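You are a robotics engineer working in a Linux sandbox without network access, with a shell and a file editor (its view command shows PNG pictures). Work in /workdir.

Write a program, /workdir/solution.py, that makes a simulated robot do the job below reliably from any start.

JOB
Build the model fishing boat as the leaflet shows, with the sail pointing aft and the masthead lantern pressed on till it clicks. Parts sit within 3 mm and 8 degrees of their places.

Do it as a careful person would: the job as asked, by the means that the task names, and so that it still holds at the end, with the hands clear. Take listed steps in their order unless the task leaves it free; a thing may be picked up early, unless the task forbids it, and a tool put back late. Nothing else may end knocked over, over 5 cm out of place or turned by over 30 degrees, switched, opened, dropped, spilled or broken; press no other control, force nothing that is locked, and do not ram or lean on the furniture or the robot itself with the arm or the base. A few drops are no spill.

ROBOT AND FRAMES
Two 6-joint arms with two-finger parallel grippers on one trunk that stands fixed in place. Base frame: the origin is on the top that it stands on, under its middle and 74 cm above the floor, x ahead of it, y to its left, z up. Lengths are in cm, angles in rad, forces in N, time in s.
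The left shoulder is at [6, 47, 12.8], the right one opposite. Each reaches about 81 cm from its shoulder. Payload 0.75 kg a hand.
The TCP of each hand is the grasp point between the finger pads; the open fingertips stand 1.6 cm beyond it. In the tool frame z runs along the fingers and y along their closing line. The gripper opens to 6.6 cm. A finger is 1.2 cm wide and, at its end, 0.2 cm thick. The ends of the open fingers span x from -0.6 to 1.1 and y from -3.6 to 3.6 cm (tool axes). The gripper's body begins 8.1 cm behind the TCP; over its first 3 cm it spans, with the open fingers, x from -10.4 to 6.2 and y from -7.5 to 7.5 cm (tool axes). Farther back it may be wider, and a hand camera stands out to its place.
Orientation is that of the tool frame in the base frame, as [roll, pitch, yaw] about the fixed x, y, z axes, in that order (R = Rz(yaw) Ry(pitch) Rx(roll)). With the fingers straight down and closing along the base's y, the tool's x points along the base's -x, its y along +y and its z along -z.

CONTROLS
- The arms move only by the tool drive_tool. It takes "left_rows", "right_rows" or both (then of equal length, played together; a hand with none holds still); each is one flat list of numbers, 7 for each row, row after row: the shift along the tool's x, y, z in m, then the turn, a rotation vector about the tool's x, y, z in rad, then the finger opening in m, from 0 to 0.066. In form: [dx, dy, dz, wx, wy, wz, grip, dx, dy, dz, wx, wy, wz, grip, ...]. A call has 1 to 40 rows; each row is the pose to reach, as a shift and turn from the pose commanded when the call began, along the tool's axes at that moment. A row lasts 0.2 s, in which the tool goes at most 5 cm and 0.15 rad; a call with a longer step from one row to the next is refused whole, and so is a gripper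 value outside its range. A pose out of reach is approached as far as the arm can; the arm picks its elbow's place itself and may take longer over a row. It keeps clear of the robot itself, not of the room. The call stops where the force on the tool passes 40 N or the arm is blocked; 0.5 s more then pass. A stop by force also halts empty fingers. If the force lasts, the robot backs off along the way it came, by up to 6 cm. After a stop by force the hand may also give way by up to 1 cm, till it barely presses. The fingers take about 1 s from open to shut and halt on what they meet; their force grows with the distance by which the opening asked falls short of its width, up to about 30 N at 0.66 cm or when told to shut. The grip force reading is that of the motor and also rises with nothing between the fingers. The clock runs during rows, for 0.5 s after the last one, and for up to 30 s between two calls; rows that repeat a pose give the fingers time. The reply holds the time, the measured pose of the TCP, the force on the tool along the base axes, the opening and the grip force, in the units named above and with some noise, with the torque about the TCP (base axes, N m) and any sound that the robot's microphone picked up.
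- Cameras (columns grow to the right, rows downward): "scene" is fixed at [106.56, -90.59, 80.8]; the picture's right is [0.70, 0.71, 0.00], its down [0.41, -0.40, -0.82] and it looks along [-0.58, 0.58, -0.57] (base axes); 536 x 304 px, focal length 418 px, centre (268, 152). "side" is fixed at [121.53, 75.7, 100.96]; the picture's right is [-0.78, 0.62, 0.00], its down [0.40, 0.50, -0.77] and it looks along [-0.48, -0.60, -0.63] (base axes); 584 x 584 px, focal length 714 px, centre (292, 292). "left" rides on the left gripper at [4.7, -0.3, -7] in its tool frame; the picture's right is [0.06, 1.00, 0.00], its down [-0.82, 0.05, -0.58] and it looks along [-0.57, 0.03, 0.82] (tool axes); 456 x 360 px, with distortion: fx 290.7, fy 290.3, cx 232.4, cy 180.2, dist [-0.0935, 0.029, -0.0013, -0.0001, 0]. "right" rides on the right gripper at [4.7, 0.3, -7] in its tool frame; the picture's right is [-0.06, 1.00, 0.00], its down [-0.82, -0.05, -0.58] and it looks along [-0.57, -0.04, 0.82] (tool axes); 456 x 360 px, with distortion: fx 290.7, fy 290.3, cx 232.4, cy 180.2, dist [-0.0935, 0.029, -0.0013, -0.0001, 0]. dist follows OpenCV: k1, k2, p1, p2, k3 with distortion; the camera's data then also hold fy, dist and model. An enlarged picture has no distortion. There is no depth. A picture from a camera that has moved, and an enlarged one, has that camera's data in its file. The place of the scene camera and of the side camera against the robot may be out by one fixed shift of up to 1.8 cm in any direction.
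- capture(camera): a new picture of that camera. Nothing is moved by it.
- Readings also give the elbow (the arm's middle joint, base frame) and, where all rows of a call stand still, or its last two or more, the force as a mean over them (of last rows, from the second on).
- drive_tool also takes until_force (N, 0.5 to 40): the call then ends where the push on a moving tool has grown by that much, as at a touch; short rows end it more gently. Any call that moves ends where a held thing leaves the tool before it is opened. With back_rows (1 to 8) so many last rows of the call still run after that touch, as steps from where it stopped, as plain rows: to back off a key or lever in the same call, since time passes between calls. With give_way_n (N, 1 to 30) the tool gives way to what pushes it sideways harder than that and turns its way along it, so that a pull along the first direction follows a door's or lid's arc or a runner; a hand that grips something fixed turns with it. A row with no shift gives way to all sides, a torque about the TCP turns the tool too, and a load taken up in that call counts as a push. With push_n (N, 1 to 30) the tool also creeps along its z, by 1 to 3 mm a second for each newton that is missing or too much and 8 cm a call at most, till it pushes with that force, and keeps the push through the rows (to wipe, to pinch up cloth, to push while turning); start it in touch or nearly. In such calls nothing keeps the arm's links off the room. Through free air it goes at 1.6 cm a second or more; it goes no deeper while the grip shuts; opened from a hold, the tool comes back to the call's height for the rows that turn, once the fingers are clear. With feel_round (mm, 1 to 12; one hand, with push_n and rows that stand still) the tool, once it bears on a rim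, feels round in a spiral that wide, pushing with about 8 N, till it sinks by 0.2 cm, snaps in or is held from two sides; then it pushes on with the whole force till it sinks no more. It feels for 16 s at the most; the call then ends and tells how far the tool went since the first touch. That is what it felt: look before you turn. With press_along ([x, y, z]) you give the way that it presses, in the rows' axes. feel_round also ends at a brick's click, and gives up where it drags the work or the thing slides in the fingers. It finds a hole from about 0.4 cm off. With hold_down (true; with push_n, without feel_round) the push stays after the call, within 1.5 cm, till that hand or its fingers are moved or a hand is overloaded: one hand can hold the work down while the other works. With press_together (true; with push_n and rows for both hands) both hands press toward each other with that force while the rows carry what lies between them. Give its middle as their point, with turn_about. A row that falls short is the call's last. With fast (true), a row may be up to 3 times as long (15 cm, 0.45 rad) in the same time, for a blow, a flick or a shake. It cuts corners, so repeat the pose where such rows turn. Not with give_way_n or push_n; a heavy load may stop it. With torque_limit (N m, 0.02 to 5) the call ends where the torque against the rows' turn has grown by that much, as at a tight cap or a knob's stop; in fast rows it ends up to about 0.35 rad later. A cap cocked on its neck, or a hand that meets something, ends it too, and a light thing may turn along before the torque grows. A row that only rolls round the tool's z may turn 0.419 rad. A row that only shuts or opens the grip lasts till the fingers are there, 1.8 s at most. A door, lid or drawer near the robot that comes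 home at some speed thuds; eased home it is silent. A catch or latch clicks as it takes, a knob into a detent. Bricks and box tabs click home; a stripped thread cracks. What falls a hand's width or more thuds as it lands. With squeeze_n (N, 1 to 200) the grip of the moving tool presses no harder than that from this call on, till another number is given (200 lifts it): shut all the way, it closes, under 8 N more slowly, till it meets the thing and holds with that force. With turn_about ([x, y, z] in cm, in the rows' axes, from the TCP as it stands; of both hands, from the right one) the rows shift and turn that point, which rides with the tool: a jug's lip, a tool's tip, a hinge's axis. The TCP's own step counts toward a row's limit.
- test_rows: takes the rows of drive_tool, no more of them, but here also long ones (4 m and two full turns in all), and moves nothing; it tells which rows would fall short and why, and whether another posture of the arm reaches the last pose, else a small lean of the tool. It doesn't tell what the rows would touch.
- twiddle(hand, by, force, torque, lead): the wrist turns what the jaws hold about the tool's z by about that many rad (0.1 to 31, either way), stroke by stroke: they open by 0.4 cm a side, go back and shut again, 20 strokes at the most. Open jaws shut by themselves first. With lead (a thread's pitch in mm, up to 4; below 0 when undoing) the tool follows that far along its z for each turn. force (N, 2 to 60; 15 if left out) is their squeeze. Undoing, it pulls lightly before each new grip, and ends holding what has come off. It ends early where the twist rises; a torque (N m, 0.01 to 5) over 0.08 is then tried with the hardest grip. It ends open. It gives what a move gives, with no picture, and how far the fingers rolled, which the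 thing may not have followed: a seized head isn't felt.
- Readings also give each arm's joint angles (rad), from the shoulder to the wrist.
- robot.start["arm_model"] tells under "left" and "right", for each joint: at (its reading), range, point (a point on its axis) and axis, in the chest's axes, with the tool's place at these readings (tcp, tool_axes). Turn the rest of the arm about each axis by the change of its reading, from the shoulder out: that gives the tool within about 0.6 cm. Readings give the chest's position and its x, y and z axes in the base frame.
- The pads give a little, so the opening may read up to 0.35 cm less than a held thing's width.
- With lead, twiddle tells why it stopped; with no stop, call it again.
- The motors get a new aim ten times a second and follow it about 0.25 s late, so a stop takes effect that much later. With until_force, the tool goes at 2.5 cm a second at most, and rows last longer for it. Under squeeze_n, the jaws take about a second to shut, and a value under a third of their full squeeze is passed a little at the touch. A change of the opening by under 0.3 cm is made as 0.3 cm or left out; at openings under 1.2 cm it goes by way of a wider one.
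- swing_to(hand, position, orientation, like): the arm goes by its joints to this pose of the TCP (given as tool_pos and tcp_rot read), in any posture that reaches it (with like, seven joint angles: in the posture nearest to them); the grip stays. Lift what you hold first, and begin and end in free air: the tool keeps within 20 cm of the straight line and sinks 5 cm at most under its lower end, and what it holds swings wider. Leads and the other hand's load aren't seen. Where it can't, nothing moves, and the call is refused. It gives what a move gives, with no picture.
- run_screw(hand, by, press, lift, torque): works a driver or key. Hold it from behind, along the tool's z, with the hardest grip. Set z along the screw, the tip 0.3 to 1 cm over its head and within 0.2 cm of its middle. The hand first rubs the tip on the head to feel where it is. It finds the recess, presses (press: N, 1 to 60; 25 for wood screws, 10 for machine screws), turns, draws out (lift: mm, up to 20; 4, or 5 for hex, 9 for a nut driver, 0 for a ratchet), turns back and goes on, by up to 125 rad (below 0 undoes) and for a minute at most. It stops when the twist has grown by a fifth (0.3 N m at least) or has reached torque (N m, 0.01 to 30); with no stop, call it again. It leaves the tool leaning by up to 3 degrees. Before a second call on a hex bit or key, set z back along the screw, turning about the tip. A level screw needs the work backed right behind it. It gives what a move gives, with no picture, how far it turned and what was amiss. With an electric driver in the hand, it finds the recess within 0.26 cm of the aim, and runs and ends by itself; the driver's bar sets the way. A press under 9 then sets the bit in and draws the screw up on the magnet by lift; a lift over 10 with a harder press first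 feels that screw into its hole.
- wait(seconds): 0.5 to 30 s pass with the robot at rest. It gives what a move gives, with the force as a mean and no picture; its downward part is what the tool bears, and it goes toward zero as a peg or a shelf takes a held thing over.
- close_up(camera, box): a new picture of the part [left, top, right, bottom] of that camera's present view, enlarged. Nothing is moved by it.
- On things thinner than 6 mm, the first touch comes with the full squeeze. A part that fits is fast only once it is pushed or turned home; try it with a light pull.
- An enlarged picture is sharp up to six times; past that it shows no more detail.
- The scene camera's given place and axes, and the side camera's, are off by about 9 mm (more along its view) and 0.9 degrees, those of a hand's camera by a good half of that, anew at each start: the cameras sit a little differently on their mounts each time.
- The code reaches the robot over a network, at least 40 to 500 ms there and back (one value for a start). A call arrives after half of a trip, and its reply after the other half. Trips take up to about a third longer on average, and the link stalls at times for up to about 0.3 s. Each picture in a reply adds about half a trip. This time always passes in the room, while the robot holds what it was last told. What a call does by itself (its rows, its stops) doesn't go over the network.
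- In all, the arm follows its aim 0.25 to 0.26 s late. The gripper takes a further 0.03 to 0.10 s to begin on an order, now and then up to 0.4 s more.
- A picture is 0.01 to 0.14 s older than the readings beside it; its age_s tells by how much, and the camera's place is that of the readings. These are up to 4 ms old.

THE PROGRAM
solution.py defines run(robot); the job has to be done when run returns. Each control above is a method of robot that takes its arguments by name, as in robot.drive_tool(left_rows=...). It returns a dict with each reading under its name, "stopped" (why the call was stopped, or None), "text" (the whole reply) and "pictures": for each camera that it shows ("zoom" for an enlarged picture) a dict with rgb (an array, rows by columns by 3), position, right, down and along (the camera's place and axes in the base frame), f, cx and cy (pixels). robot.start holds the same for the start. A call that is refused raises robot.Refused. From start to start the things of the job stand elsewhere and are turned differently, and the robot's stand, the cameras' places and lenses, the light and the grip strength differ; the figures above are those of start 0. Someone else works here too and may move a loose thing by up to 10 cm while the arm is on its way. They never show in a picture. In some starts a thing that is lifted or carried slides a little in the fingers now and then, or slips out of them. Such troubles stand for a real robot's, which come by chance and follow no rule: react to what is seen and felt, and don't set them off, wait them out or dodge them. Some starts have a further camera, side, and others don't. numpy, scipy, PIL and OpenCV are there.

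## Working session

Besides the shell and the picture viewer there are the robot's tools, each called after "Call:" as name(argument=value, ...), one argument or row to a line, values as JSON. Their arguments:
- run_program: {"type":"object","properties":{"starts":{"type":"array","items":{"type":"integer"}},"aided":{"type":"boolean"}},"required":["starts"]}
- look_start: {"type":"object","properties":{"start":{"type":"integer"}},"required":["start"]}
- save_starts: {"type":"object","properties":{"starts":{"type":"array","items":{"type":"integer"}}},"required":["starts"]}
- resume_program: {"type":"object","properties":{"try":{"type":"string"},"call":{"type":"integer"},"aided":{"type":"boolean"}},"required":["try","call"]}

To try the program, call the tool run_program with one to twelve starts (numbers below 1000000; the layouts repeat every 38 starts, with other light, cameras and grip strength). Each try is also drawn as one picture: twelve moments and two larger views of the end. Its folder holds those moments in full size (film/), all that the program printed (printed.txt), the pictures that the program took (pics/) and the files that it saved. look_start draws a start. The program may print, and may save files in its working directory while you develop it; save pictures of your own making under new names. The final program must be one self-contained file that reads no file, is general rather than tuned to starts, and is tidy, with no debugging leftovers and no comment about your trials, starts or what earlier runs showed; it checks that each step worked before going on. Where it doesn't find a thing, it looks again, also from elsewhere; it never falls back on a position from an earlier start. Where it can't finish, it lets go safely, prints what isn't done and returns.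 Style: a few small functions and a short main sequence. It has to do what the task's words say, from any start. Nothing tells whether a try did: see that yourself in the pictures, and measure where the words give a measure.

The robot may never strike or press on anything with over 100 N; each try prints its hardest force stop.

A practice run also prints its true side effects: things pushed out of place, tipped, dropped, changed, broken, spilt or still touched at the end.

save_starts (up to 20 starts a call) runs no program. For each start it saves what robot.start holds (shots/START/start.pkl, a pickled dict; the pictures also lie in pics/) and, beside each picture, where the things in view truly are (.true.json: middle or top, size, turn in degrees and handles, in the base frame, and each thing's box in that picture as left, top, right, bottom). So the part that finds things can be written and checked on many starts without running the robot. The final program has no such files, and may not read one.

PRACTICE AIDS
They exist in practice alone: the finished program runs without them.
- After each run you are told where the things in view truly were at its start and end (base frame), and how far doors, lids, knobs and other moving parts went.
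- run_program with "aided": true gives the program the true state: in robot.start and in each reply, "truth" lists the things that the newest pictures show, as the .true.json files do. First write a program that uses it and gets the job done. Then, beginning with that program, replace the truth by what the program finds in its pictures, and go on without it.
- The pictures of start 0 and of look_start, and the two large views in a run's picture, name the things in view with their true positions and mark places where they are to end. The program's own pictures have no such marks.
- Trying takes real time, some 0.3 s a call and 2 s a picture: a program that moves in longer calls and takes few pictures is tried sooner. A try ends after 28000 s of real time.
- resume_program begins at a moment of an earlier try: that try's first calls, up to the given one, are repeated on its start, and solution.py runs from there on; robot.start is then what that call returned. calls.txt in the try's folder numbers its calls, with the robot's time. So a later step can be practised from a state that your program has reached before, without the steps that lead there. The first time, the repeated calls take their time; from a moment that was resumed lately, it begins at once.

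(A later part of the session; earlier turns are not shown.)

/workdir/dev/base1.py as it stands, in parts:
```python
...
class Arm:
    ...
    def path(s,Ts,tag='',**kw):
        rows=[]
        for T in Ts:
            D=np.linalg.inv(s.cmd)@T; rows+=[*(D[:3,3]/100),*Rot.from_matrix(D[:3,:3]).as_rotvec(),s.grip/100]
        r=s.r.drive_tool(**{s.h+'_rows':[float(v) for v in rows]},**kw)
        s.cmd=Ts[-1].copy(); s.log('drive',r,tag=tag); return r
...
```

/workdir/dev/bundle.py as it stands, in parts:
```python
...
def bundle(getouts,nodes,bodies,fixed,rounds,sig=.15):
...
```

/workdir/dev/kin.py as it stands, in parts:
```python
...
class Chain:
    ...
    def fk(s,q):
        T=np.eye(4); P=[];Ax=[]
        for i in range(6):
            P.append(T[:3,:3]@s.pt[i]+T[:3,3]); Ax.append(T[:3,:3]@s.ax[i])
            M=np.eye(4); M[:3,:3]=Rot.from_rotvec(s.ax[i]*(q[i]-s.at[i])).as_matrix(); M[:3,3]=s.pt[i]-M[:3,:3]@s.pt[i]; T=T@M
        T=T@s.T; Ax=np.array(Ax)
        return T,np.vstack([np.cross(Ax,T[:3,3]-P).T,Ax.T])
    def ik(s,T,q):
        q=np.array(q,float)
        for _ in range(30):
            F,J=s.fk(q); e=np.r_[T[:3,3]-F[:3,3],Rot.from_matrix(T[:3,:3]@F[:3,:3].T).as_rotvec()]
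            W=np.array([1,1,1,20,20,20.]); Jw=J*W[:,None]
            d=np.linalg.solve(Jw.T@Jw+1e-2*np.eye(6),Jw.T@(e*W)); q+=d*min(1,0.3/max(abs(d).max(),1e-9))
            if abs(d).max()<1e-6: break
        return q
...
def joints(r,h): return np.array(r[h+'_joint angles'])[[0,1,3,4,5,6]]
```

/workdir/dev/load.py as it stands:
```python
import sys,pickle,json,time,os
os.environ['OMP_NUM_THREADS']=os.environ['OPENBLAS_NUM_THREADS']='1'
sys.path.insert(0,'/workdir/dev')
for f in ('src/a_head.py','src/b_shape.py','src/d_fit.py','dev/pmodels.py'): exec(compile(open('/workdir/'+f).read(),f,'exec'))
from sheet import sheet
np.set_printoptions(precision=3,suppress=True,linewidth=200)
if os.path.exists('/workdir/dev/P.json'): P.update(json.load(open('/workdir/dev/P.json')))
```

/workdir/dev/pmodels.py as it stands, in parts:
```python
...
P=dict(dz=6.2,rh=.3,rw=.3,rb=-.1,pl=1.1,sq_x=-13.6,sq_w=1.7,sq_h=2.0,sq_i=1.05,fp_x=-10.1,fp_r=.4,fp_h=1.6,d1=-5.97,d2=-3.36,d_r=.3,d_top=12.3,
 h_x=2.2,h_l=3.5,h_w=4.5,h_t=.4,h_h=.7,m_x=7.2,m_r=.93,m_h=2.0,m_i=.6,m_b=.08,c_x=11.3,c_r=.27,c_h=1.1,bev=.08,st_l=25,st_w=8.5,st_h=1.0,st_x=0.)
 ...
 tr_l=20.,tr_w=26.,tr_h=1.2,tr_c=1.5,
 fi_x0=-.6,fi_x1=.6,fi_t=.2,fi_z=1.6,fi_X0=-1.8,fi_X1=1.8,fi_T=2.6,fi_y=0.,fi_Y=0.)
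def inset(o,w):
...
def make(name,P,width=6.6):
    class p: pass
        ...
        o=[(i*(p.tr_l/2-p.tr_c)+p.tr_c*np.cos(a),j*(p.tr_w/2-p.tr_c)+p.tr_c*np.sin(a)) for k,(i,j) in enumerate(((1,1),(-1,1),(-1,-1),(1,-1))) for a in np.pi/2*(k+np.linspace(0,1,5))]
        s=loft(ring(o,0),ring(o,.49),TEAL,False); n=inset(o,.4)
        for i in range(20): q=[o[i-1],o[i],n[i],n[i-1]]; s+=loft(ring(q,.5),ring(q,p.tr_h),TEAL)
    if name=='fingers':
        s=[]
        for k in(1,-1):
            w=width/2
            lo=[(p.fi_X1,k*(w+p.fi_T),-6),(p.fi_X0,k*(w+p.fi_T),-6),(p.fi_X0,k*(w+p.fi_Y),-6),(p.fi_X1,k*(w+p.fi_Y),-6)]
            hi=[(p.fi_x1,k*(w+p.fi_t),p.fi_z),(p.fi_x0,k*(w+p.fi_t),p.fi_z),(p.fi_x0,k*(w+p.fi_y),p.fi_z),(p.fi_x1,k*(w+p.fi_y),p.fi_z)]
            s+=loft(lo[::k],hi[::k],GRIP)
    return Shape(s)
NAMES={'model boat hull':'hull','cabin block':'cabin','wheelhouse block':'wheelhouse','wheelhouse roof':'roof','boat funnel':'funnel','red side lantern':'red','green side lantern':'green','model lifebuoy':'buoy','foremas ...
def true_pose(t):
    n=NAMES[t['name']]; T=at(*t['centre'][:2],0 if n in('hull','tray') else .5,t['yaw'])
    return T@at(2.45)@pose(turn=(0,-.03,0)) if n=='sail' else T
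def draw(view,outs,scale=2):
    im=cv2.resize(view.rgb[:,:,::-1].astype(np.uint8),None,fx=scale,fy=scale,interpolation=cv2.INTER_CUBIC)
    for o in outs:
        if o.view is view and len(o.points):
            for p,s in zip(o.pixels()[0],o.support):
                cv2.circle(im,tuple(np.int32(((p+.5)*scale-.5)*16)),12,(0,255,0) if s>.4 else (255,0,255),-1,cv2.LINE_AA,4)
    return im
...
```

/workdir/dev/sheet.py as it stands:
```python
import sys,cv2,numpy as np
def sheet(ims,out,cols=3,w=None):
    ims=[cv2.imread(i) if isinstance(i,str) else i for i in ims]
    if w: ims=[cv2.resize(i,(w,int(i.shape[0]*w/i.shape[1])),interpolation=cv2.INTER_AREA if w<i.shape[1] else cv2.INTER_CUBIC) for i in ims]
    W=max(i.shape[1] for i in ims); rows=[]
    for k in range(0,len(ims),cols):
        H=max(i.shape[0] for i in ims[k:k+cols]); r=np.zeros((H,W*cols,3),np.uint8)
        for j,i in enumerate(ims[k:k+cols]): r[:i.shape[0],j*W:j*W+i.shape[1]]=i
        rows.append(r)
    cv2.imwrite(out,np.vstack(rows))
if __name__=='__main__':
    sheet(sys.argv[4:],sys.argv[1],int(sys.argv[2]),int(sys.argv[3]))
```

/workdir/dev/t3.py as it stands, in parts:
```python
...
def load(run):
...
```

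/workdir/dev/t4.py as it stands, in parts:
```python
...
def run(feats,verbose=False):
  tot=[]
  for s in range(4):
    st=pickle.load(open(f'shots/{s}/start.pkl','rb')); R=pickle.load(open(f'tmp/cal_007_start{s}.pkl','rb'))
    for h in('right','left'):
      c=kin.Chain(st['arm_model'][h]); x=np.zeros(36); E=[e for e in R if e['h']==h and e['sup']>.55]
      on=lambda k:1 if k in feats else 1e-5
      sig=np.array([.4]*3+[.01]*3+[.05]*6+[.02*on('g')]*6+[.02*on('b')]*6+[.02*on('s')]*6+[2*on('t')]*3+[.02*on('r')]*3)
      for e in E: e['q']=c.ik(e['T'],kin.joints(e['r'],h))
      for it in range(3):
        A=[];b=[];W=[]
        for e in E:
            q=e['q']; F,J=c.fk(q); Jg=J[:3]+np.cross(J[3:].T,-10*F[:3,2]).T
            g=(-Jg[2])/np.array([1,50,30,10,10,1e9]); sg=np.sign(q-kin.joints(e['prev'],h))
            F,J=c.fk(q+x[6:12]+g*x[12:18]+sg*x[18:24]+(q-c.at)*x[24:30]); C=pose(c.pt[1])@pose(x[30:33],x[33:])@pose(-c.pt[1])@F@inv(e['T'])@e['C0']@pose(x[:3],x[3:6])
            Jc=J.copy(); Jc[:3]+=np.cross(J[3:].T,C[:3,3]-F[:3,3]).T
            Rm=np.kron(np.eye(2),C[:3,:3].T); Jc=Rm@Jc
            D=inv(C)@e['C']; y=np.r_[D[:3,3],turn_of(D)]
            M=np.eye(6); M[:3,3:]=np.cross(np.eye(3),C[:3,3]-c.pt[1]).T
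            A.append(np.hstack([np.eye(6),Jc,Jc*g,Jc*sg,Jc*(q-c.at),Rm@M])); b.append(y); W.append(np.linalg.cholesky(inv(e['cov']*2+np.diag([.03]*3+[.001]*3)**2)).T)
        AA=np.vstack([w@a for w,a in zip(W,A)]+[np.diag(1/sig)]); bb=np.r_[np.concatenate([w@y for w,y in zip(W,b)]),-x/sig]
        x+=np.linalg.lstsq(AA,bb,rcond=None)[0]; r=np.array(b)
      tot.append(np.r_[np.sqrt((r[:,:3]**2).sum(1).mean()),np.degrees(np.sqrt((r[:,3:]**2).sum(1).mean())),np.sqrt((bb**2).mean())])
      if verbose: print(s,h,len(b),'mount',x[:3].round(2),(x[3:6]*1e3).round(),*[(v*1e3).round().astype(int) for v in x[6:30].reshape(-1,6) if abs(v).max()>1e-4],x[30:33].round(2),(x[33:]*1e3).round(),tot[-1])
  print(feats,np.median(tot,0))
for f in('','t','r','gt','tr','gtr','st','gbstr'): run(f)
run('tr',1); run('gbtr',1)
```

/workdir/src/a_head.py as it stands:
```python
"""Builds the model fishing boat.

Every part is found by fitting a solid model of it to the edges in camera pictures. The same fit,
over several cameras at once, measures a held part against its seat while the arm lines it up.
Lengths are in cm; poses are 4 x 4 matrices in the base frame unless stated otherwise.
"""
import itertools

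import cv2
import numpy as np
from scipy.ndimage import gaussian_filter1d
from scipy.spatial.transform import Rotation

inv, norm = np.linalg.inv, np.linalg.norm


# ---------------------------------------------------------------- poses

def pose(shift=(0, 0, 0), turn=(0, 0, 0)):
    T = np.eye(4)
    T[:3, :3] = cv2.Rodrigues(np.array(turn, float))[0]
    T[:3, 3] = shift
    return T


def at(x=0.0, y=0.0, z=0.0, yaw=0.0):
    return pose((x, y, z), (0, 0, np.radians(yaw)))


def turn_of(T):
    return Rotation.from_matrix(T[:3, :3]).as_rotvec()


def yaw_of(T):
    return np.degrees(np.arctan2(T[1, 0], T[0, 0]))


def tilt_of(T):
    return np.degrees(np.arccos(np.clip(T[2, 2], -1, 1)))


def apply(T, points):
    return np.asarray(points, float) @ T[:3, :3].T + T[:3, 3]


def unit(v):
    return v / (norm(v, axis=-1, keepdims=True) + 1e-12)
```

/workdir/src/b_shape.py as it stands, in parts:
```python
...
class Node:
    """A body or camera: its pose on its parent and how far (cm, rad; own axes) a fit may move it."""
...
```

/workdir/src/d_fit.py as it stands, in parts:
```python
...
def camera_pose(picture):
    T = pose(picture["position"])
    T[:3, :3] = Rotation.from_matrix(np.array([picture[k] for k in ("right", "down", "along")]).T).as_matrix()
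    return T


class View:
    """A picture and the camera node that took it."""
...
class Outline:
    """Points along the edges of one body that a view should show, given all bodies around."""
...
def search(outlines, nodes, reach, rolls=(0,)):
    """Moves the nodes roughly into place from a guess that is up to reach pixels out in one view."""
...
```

View /workdir/tmp/a.png

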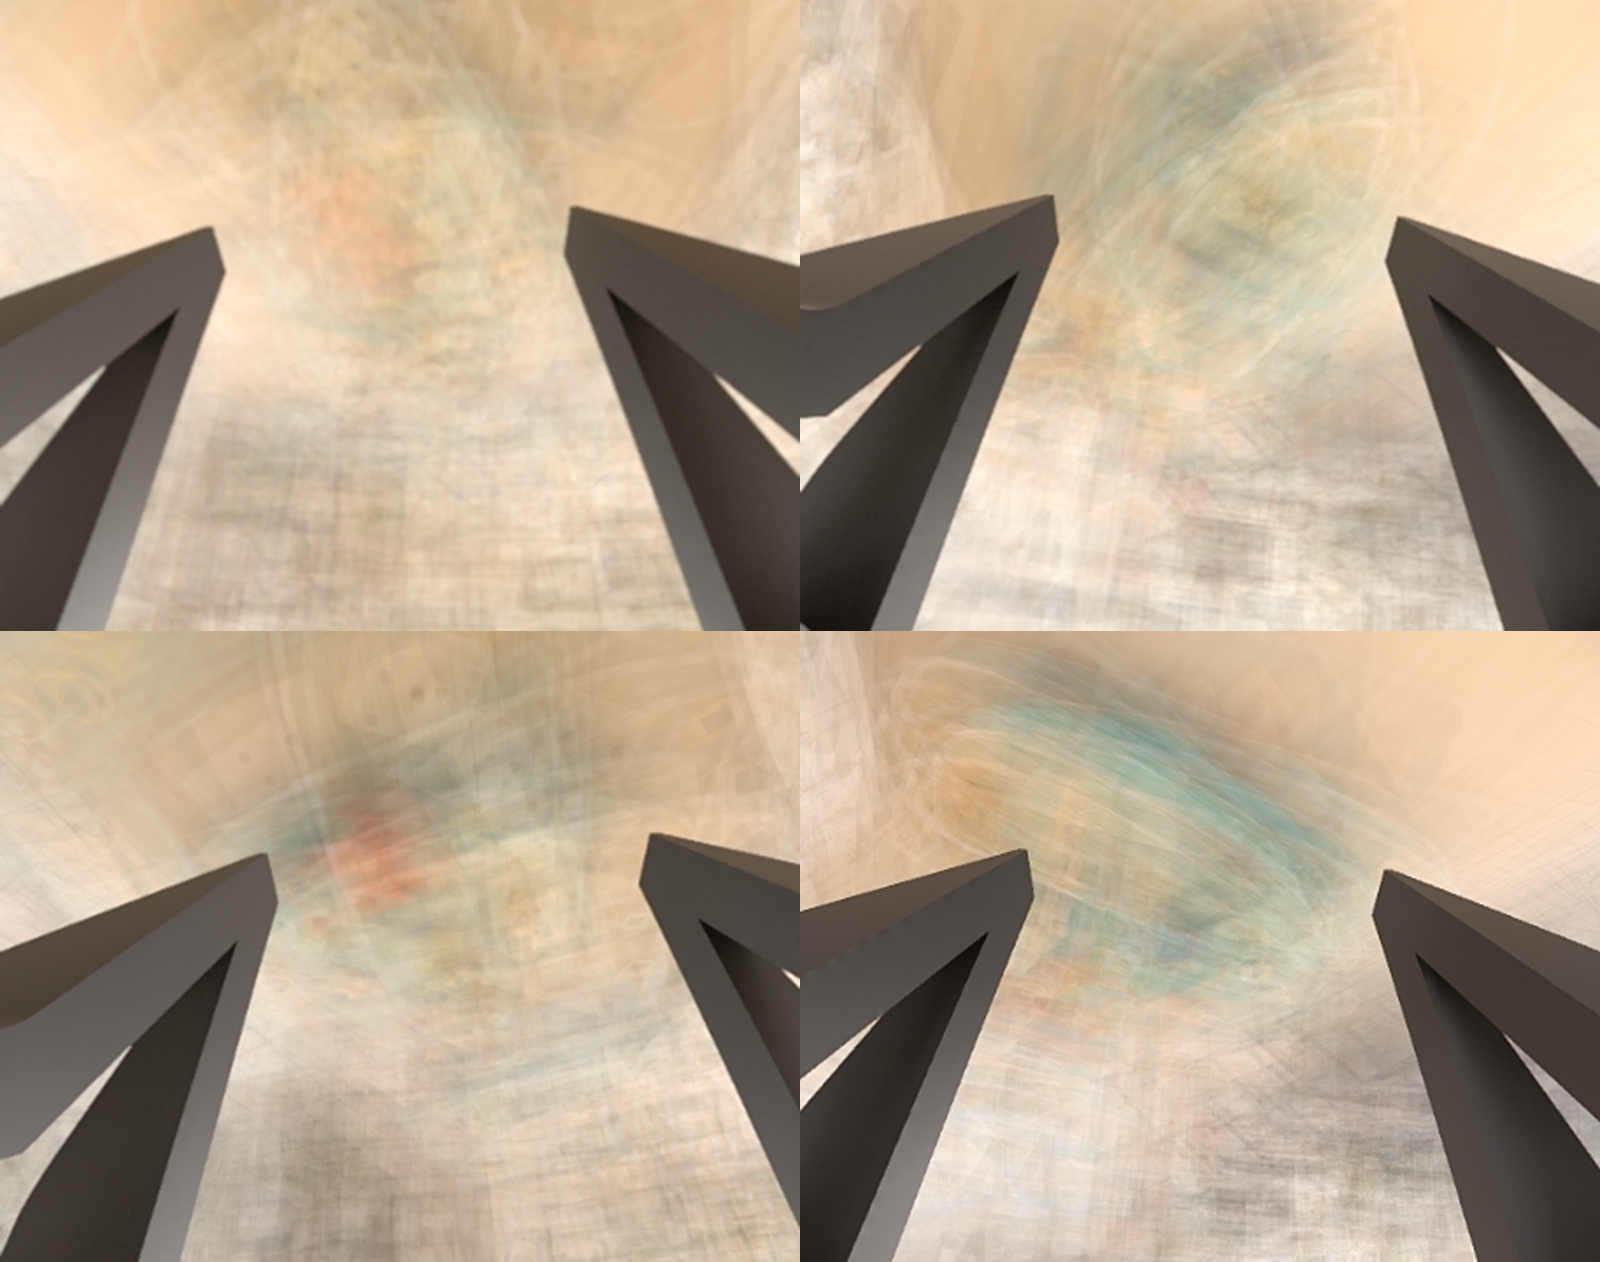

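View /workdir/tmp/b.png

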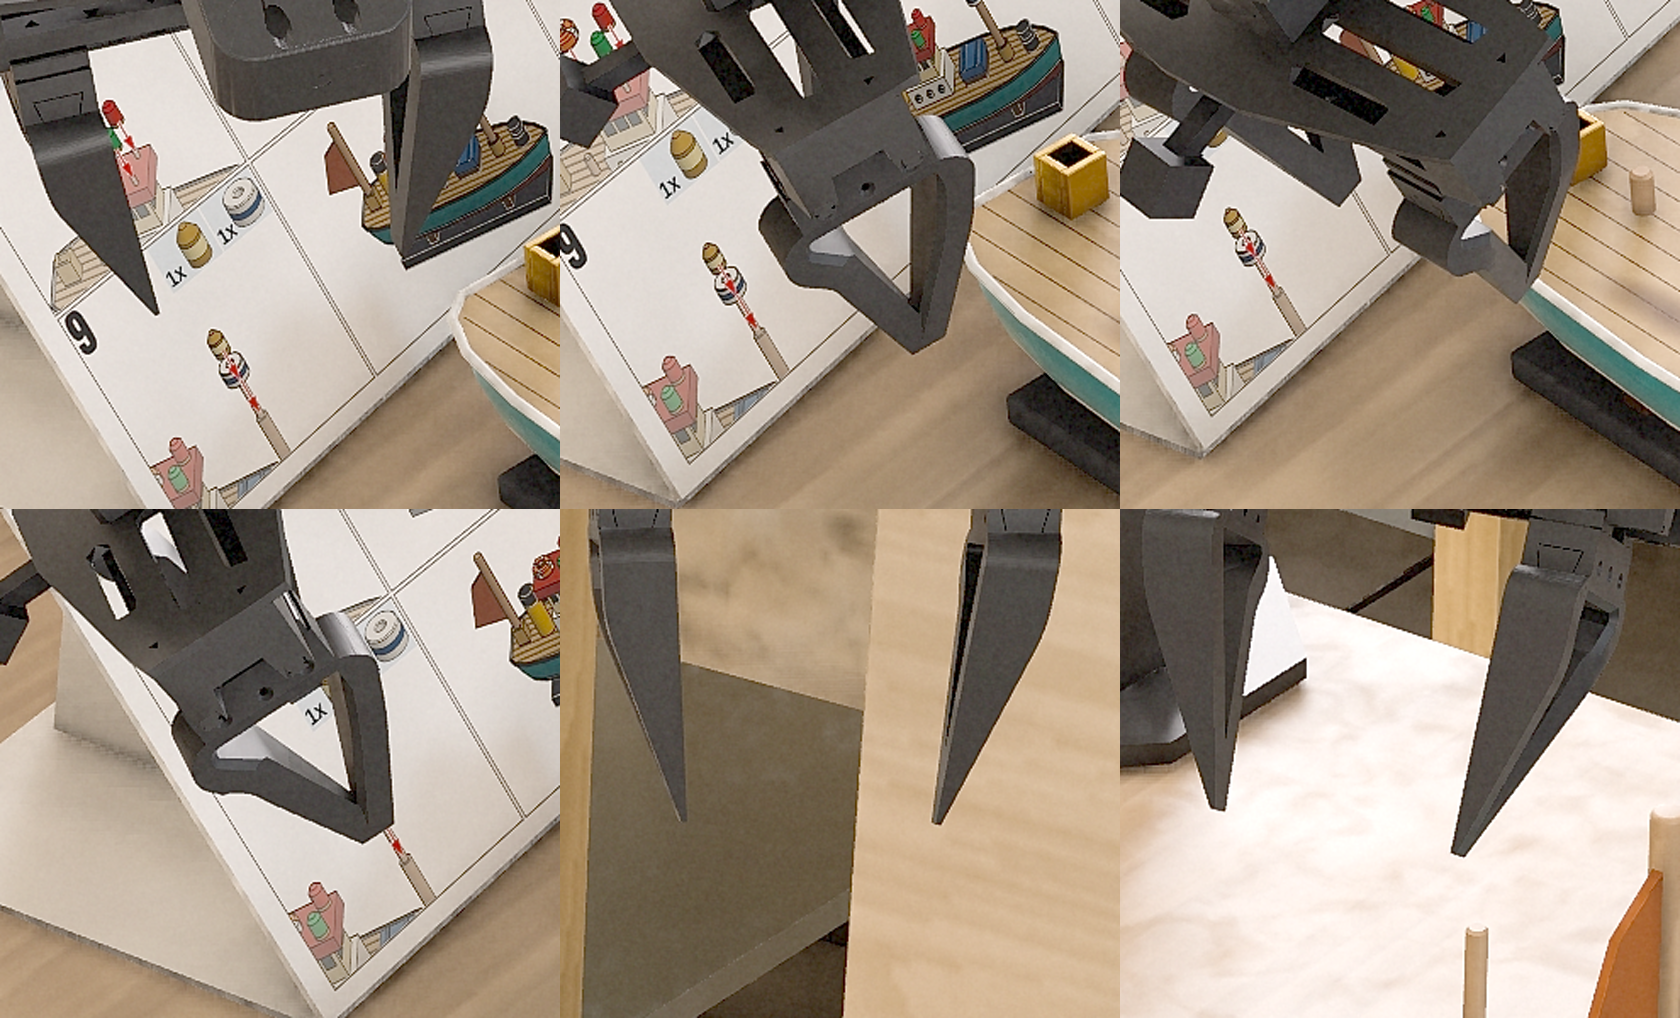

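```bash
cd /workdir && python - <<'EOF'
import re
s=open('dev/pmodels.py').read()
s=s.replace("fi_y=0.,fi_Y=0.)","fi_y=0.,fi_Y=0.,fi_z1=1.6,fi_T1=2.)").replace(",-6)",",-3.5)")
s=s.replace("hi=[(p.fi_x1,k*(w+p.fi_t),p.fi_z),(p.fi_x0,k*(w+p.fi_t),p.fi_z),(p.fi_x0,k*(w+p.fi_y),p.fi_z),(p.fi_x1,k*(w+p.fi_y),p.fi_z)]","hi=[(p.fi_x1,k*(w+p.fi_t),p.fi_z1),(p.fi_x0,k*(w+p.fi_t),p.fi_z),(p.fi_x0,k*(w+p.fi_y),p.fi_z),(p.fi_x1,k*(w+p.fi_y),p.fi_z1)]")
s=s.replace("lo=[(p.fi_X1,k*(w+p.fi_T),-3.5)","lo=[(p.fi_X1,k*(w+p.fi_T1),-3.5)")
open('dev/pmodels.py','w').write(s)
s=open('dev/t4.py').read()
s=s.replace("Jc=J.copy();","e['F']=C@inv(pose(x[:3],x[3:6]))@inv(e['C0'])@e['T']; e['M']=inv(e['F'])@C; Jc=J.copy();").replace("      tot.append(","      pickle.dump(R,open(f'tmp/cal_007_start{s}.pkl','wb'))\n      tot.append(")
s=s[:s.index("for f in(")]+"run('tr')\n"
open('dev/t4.py','w').write(s)
EOF
python dev/t4.py; cat > dev/t5.py <<'EOF'
from t3 import *
from bundle import bundle
P.update(fi_X0=-2.1,fi_X1=2.1,fi_T=2.0,fi_T1=2.)
V=[];nodes=[];bodies=[]
for s in range(4):
    PP,B=load(f'007_start{s}'); R={e['i']:e for e in pickle.load(open(f'tmp/cal_007_start{s}.pkl','rb')) if 'F' in e}
    cams={}
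    for c in('side','scene'):
        es=[e for e in PP if e['cam']==c and e['tag'] in('all','z')]
        cam=cams[c]=Node(camera_pose(es[0]['p']),slack=[1.2,1.2,1.2,.012,.012,.012]); vs=[View(e['p'],cam) for e in es]; C0=cam.local
        bs=list(B.values())+[table]; outs=lambda vs:[Outline(v,b,bs,1200 if b.name=='hull' else 150) for v in vs for b in B.values()]
        search(outs(vs[:1]),[cam],20,(-1,0,1)); fit(outs(vs[:1]),[cam],(2,2,1,1),[C0]); o=outs(vs[1:]); fit(o,[cam],priors=[C0])
        print(s,c,(cam.local-C0)[:3,3],np.concatenate([x.support for x in o]).mean().round(2))
    for h in('left','right'):
        e=[e for e in R.values() if e['h']==h][0]; p=dict(PP[e['i']]['p']); p['rgb']=np.mean([x['p']['rgb'] for x in PP if x['tag']=='cal' and x['cam']==h],0)
        cam=Node(e['M'],slack=[.08]*3+[.004]*3); f=Node(at(),make('fingers',P)); f.name='fingers'; nodes.append(cam); bodies.append(f); V.append((View(p,cam),f))
    for i,e in enumerate(PP):
        if e['tag']=='cal': cur=R.get(i)
        if e['tag']=='grip' and cur and e['cam']=='side':
            f=Node(cur['C']@inv(cur['M']),make('fingers',P),slack=[.08]*3+[.004]*3); f.name='fingers'; nodes.append(f); bodies.append(f); V.append((View(e['p'],cams[e['cam']]),f))
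def getouts():
    os_=[]
    for v,f in V:
        o=Outline(v,f,[f],400); k=o.points[:,2]>-3
        for a in('points','along','is_line','edge','share','polarity','support'): setattr(o,a,getattr(o,a)[k])
        os_.append(o)
    return os_
outs=bundle(getouts,nodes,bodies,[],[(8,8,8,6,6),(5,5,4,4,3),(3,2,2),(1.5,1.2,1,1,1)],sig=.4)
print(np.array([(inv(n.local))[:3,3] for n in nodes if not n.shape]))
sheet([draw(v,outs) if v.size[0]==456 else draw(v,outs)[400:1100,250:950] for v,f in V[:8]],'tmp/a.png',4,450)
json.dump(P,open('dev/P.json','w'))
EOF
python dev/t5.py
```

```text
tr [0.083 0.14  0.876]
0 side [-0.841  1.497  0.707] 0.79
0 scene [-2.041  1.164 -1.269] 0.77
1 side [-0.445  0.505  0.317] 0.76
1 scene [-1.443  0.658 -0.14 ] 0.78
2 side [-0.694 -0.173 -0.599] 0.76
2 scene [-2.145  1.325  1.628] 0.77
3 side [-0.764 -1.133  0.414] 0.77
3 scene [-0.16   1.004  0.588] 0.78
6 rms 1.853 support 0.621 8634
3 rms 1.072 support 0.709 7592
2 rms 0.671 support 0.754 7825
1 rms 0.407 support 0.799 8818
fi_x0=-0.135 fi_x1=0.846 fi_t=0.138 fi_z=1.591 fi_X0=-2.022 fi_X1=1.823 fi_T=2.433 fi_y=-0.002 fi_Y=0.521 fi_z1=1.590 fi_T1=2.448
[[ 0.314 -0.503  8.806]
 [-0.298 -0.22   8.417]
 [-0.015  0.195  8.914]
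 [-0.688 -0.422  8.81 ]
 [-0.055 -0.018  8.48 ]
 [ 0.894 -0.193  7.842]
 [ 0.202  0.398  8.262]
 [ 0.766 -0.299  8.202]]
```

View /workdir/tmp/a.png

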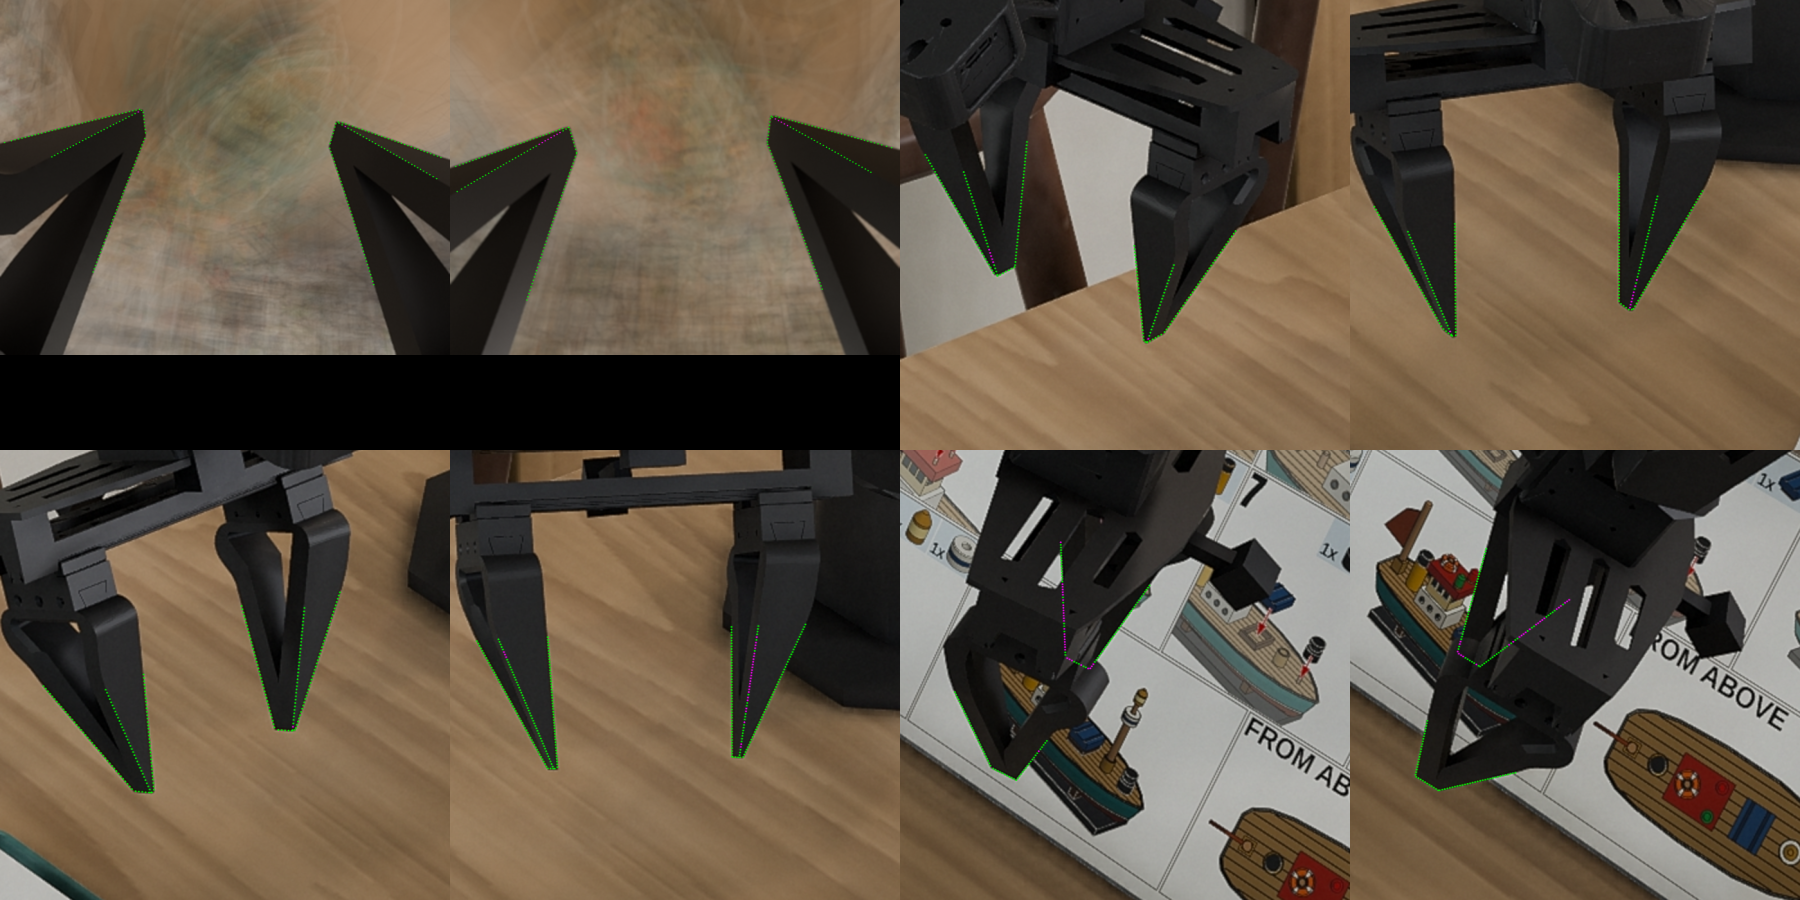

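```bash
cd /workdir
python - <<'EOF'
import sys; sys.path.insert(0,'dev')
from load import *
import glob
seat=dict(cabin=(-4.5,0),wheelhouse=(-4.5,0),roof=(-4.5,0),red=(-2.4,1.7),green=(-2.4,-1.7),buoy=(-6,0),funnel=(-9.9,0),sail=(-13.4,0),hatch=(2.4,0),capstan=(11.5,0),foremast=(7.4,0),barrel=(7.4,0),lantern=(7.4,0))
LAY={}
for s in range(38):
    T={}
    for f in glob.glob(f'shots/{s}/pics/*.true.json'):
        for t in json.load(open(f))['things']:
            n=NAMES.get(t['name'],t['name']); n=n+('L' if t['centre'][1]>0 else 'R') if n=='tray' else n; T[n]=t
    LAY[s]=T; H=true_pose(T['hull']); out=''
    for n in('cabin','red','funnel','sail','hatch','capstan','lantern'):
        p=true_pose(T[n])[:2,3]; q=apply(H,[*seat[n],0])[:2]; sh=np.array([6,47*np.sign(p[1])])
        out+=f' {n[:3]} {norm(p-sh):.0f}/{norm(q-sh):.0f}/{norm(q-sh*(1,-1)):.0f}'
    print(s,T['hull']['centre'][:2],int(T['hull']['yaw']),out,[k for k in T if k not in seat and k not in('hull','trayL','trayR','boat leaflet')] or '')
pickle.dump(LAY,open('tmp/lay.pkl','wb'))
EOF
```

```text
0 [49.0, -5.0] 90  cab 42/57/71 red 59/57/68 fun 52/54/75 sai 39/78/52 hat 51/66/62 cap 47/59/69 lan 56/62/65 
1 [49.3, -1.9] -170  cab 44/66/68 red 58/64/68 fun 56/71/71 sai 41/73/74 hat 51/64/61 cap 50/60/54 lan 58/62/57 
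2 [49.4, -7.8] -7  cab 40/56/67 red 55/58/67 fun 51/53/63 sai 40/61/51 hat 52/72/60 cap 49/79/67 lan 57/75/64 
3 [49.0, -5.0] 90  cab 39/57/71 red 54/57/68 fun 51/54/75 sai 42/78/52 hat 53/66/62 cap 50/59/69 lan 59/62/65 
4 [44.0, 0.0] 90  cab 38/57/64 red 54/58/61 fun 48/53/68 sai 34/71/51 hat 46/59/62 cap 43/52/70 lan 51/55/66 
5 [49.0, 5.0] 90  cab 42/64/63 red 58/65/61 fun 52/60/67 sai 41/70/58 hat 50/58/69 cap 49/53/77 lan 58/55/73 
6 [51.6, -6.3] 165  cab 39/64/74 red 55/61/73 fun 51/67/79 sai 39/82/69 hat 49/68/60 cap 47/61/56 lan 56/64/57 
7 [49.0, -5.0] 90  cab 39/57/71 red 55/57/68 fun 49/54/75 sai 40/78/52 hat 52/66/62 cap 48/59/69 lan 56/62/65 
8 [49.0, -5.0] 90  cab 42/57/71 red 58/57/68 fun 51/54/75 sai 40/78/52 hat 53/66/62 cap 49/59/69 lan 57/62/65 
9 [49.1, -12.1] 17  cab 42/51/72 red 58/54/71 fun 52/46/71 sai 43/70/43 hat 54/74/58 cap 51/78/66 lan 59/76/62 
10 [49.0, 0.0] 90  cab 43/60/67 red 58/61/64 fun 55/57/71 sai 41/74/55 hat 50/62/65 cap 49/56/73 lan 58/58/69 
11 [50.9, -12.1] 177  cab 40/60/77 red 57/58/77 fun 51/65/81 sai 43/84/68 hat 55/73/55 cap 51/67/49 lan 59/70/51 
12 [49.0, -5.0] 90  cab 43/57/71 red 59/57/68 fun 51/54/75 sai 41/78/52 hat 53/66/62 cap 49/59/69 lan 58/62/65 
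13 [49.0, -5.0] 90  cab 41/57/71 red 56/57/68 fun 51/54/75 sai 40/78/52 hat 53/66/62 cap 49/59/69 lan 57/62/65 
14 [48.7, -9.6] 168  cab 40/60/74 red 54/57/74 fun 51/63/79 sai 43/81/66 hat 54/69/55 cap 52/63/51 lan 60/65/53 
15 [47.6, -12.5] -22  cab 39/52/69 red 55/54/70 fun 50/50/65 sai 40/62/49 hat 53/75/55 cap 48/82/60 lan 56/79/58 
16 [49.0, -5.0] 90  cab 39/57/71 red 54/57/68 fun 49/54/75 sai 40/78/52 hat 53/66/62 cap 49/59/69 lan 57/62/65 
17 [51.3, 2.8] -9  cab 45/65/60 red 59/67/60 fun 57/62/56 sai 38/53/61 hat 49/65/69 cap 46/73/74 lan 55/69/72 
18 [49.0, -5.0] 90  cab 39/57/71 red 55/57/68 fun 49/54/75 sai 40/78/52 hat 52/66/62 cap 48/59/69 lan 57/62/65 
19 [54.0, -9.6] -3  cab 39/58/71 red 55/60/71 fun 48/54/68 sai 41/66/51 hat 53/76/63 cap 50/83/70 lan 58/79/67 
20 [49.0, -6.8] 170  cab 44/62/72 red 59/59/72 fun 54/65/77 sai 39/79/68 hat 50/67/57 cap 48/61/53 lan 56/64/55 
21 [49.0, -5.0] 90  cab 40/57/71 red 55/57/68 fun 52/54/75 sai 43/78/52 hat 55/66/62 cap 52/59/69 lan 60/62/65 
22 [44.6, -2.4] 25  cab 39/55/62 red 54/58/61 fun 51/50/61 sai 35/61/47 hat 46/63/61 cap 44/66/70 lan 53/65/66 
23 [51.8, -10.9] -162  cab 42/63/76 red 58/60/76 fun 51/68/78 sai 42/79/71 hat 53/73/56 cap 50/71/48 lan 59/72/51 
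24 [49.0, -5.0] 90  cab 42/57/71 red 58/57/68 fun 49/54/75 sai 40/78/52 hat 51/66/62 cap 48/59/69 lan 56/62/65 
25 [49.0, -5.0] 90  cab 40/57/71 red 55/57/68 fun 50/54/75 sai 41/78/52 hat 53/66/62 cap 50/59/69 lan 58/62/65 
26 [49.0, -5.0] 90  cab 43/57/71 red 59/57/68 fun 52/54/75 sai 40/78/52 hat 53/66/62 cap 49/59/69 lan 57/62/65 
27 [49.0, -5.0] 90  cab 39/57/71 red 56/57/68 fun 48/54/75 sai 43/78/52 hat 55/66/62 cap 52/59/69 lan 60/62/65 
28 [50.5, -6.9] -174  cab 39/64/72 red 55/61/73 fun 49/68/76 sai 42/78/71 hat 54/69/58 cap 51/64/51 lan 59/66/54 
29 [49.0, -5.0] 90  cab 42/57/71 red 58/57/68 fun 52/54/75 sai 41/78/52 hat 53/66/62 cap 49/59/69 lan 57/62/65 
30 [49.0, -5.0] 90  cab 39/57/71 red 56/57/68 fun 49/54/75 sai 40/78/52 hat 52/66/62 cap 48/59/69 lan 56/62/65 
31 [50.1, -11.5] -172  cab 41/61/76 red 58/58/76 fun 49/65/79 sai 42/81/68 hat 54/72/55 cap 51/68/47 lan 59/70/50 
32 [48.9, -12.7] -13  cab 40/52/70 red 56/55/71 fun 51/49/66 sai 40/64/48 hat 53/75/56 cap 49/83/63 lan 57/79/60 
33 [50.4, -12.7] -22  cab 39/54/71 red 55/56/71 fun 49/52/66 sai 42/63/51 hat 54/76/57 cap 50/84/63 lan 58/81/60 
34 [53.6, -3.4] 22  cab 41/60/68 red 57/63/67 fun 52/55/66 sai 42/66/52 hat 51/70/67 cap 50/74/75 lan 59/72/72 
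35 [50.9, -3.7] 12  cab 43/59/66 red 58/61/65 fun 54/54/63 sai 39/62/51 hat 51/69/64 cap 48/74/72 lan 56/72/69 
36 [49.0, 0.0] 90  cab 43/60/67 red 58/61/64 fun 54/57/71 sai 40/74/55 hat 52/62/65 cap 49/56/73 lan 57/58/69 
37 [44.0, 0.0] 90  cab 36/57/64 red 51/58/61 fun 47/53/68 sai 35/71/51 hat 47/59/62 cap 44/52/70 lan 52/55/66 
```

```bash
cd /workdir && cat > dev/t6.py <<'EOF'
from load import *
import kin
LAY=pickle.load(open('tmp/lay.pkl','rb')); print({tuple(T['boat leaflet']['size']) for T in LAY.values()}); print([(T['boat leaflet']['centre'][:2],int(T['boat leaflet']['yaw'])) for T in LAY.values()])
for s in range(4):
    st=pickle.load(open(f'shots/{s}/start.pkl','rb')); R=pickle.load(open(f'tmp/cal_007_start{s}.pkl','rb'))
    for h in('right','left'):
        c=kin.Chain(st['arm_model'][h]); D=[];G=[];S=[]
        m=st['arm_model'][h]; p=np.array(m['point'])
        for e in R:
            if e['h']!=h: continue
            q=c.ik(e['T'],kin.joints(e['r'],h)); D.append(c.ik(e['cmd'],q)-q); F,J=c.fk(q); Jg=J[:3]+np.cross(J[3:].T,-17*F[:3,2]).T; G.append(-Jg[2]); S.append(q-kin.joints(e['prev'],h))
        D,G,S=np.array(D)*1e3,np.array(G),np.array(S); out=''
        for j in range(6):
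            for sg in(1,-1):
                k=S[:,j]*sg>.02
                if j==1: a=np.polyfit(G[k,j]-50,D[k,j],1); out+=f' {a[1]:.1f}{a[0]:+.2f}r({np.std(D[k,j]-np.polyval(a,G[k,j]-50)):.1f})'
                else: out+=f' {D[k,j].mean():.1f}({D[k,j].std():.1f})'
            out+=' |'
        print(s,h,out)
        if s==0: print(norm(p[3]-p[1]),norm(p[5]-p[3]),np.array(m['tool_axes'])@(m['tcp']-p[5]))
EOF
python dev/t6.py
```

```text
Traceback (most recent call last):
  File "/workdir/dev/t6.py", line 3, in <module>
    LAY=pickle.load(open('tmp/lay.pkl','rb')); print({tuple(T['boat leaflet']['size']) for T in LAY.values()}); print([(T['boat leaflet']['centre'][:2],int(T['boat leaflet']['yaw'])) for T in LAY.values()])
                                                            ~^^^^^^^^^^^^^^^^
KeyError: 'boat leaflet'
```

```bash
cd /workdir && sed -i "s/for T in LAY.values()/for T in LAY.values() if 'boat leaflet' in T/g" dev/t6.py && python dev/t6.py
```

```text
{(42.0, 19.3, 26.5)}
[([19.3, -1.6], 91), ([19.8, 0.0], 90), ([18.9, -0.4], 98), ([20.8, -14.3], 86), ([21.6, -9.9], 82), ([20.2, -3.1], 100), ([20.9, -7.0], 86), ([20.3, -8.5], 79), ([20.9, -9.1], 102), ([19.7, -10.0], 86), ([18.6, -5.5], 92), ([19.6, -12.8], 85), ([18.2, -0.4], 95), ([18.4, -7.8], 89), ([19.0, -3.8], 91), ([18.1, -6.1], 93), ([19.1, -12.1], 81), ([18.9, 3.7], 96), ([19.9, -8.1], 90), ([23.3, -16.6], 82), ([20.4, 3.6], 88), ([16.0, -8.2], 88), ([18.7, -6.2], 90), ([20.1, -2.7], 95), ([18.7, -8.8], 93), ([20.7, -12.4], 89), ([18.6, -4.8], 87), ([18.3, -12.7], 82), ([20.5, -13.8], 98), ([19.7, -4.3], 89), ([18.2, -10.1], 91), ([19.9, -0.8], 89), ([19.9, 3.0], 78), ([21.1, -5.3], 94), ([20.4, 1.4], 96), ([19.8, -10.7], 98)]
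0 right  1.2(1.6) -1.7(1.8) | -4.8-0.30r(2.6) -33.6-0.66r(2.2) | -0.8(3.6) -18.0(4.5) | 6.1(4.1) -4.1(2.6) | 5.2(3.3) -5.3(3.8) | 3.7(3.0) -3.9(4.6) |
30.592425533128296 29.997676576695074 [ 0.008  0.007 19.968]
0 left  3.0(1.3) -3.0(1.8) | -6.2-0.15r(2.5) -36.3-0.84r(1.9) | 0.2(2.8) -14.8(4.4) | 6.8(2.9) -2.3(2.8) | 2.0(4.0) -6.2(4.1) | 5.5(2.6) -4.5(2.2) |
30.591183370376505 29.99791492754121 [ 0.005 -0.007 19.973]
1 right  3.4(2.5) -2.6(1.3) | -4.3-0.29r(1.7) -37.1-0.93r(1.6) | 0.3(2.2) -16.5(5.0) | 5.3(3.3) -1.6(2.8) | 3.6(4.0) -6.7(3.6) | 4.6(3.7) -5.2(3.5) |
1 left  2.6(2.1) -3.4(2.4) | -1.7-0.03r(3.8) -34.2-0.74r(2.4) | -1.8(3.7) -21.9(7.1) | 5.9(3.0) -4.1(1.9) | 5.6(5.8) -4.1(4.1) | 5.3(3.7) -4.5(3.1) |
2 right  3.3(2.0) -4.2(2.0) | -7.1-0.33r(2.4) -33.4-0.67r(2.8) | 0.9(3.8) -14.9(3.0) | 8.8(1.5) -3.5(1.6) | 2.6(2.9) -4.7(4.1) | 5.4(1.9) -5.5(3.0) |
2 left  3.3(1.9) -2.7(2.1) | -5.2-0.33r(1.8) -35.7-0.87r(1.6) | -2.7(2.9) -17.8(3.3) | 5.3(4.0) -3.5(2.4) | 3.2(2.9) -4.1(3.4) | 5.3(3.1) -3.5(3.7) |
3 right  2.5(1.3) -2.5(1.9) | -2.6-0.07r(2.5) -33.5-0.57r(2.2) | -0.5(4.9) -20.3(5.1) | 6.4(2.2) -2.6(2.8) | 6.6(4.6) -3.7(3.4) | 4.0(3.5) -4.5(2.5) |
3 left  2.9(2.1) -2.5(1.9) | -4.9-0.21r(1.9) -37.3-0.87r(2.9) | 0.1(3.9) -17.6(4.1) | 6.0(2.7) -2.9(1.9) | 4.7(4.4) -5.7(3.5) | 3.7(3.7) -3.5(3.1) |
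```

```bash
cd /workdir
python - <<'EOF'
import sys; sys.path.insert(0,'dev')
from t1 import *
ims=[(255*(e['p']['rgb'][:,:,::-1]/230).clip(0,1)**.75).astype(np.uint8) for n in('mizzen sail','foremast','wheelhouse block') for e in [e for e in PP if e['tag']==n][:3]]
sheet(ims,'tmp/a.png',3,520)
EOF
```

```text
(no output)
```

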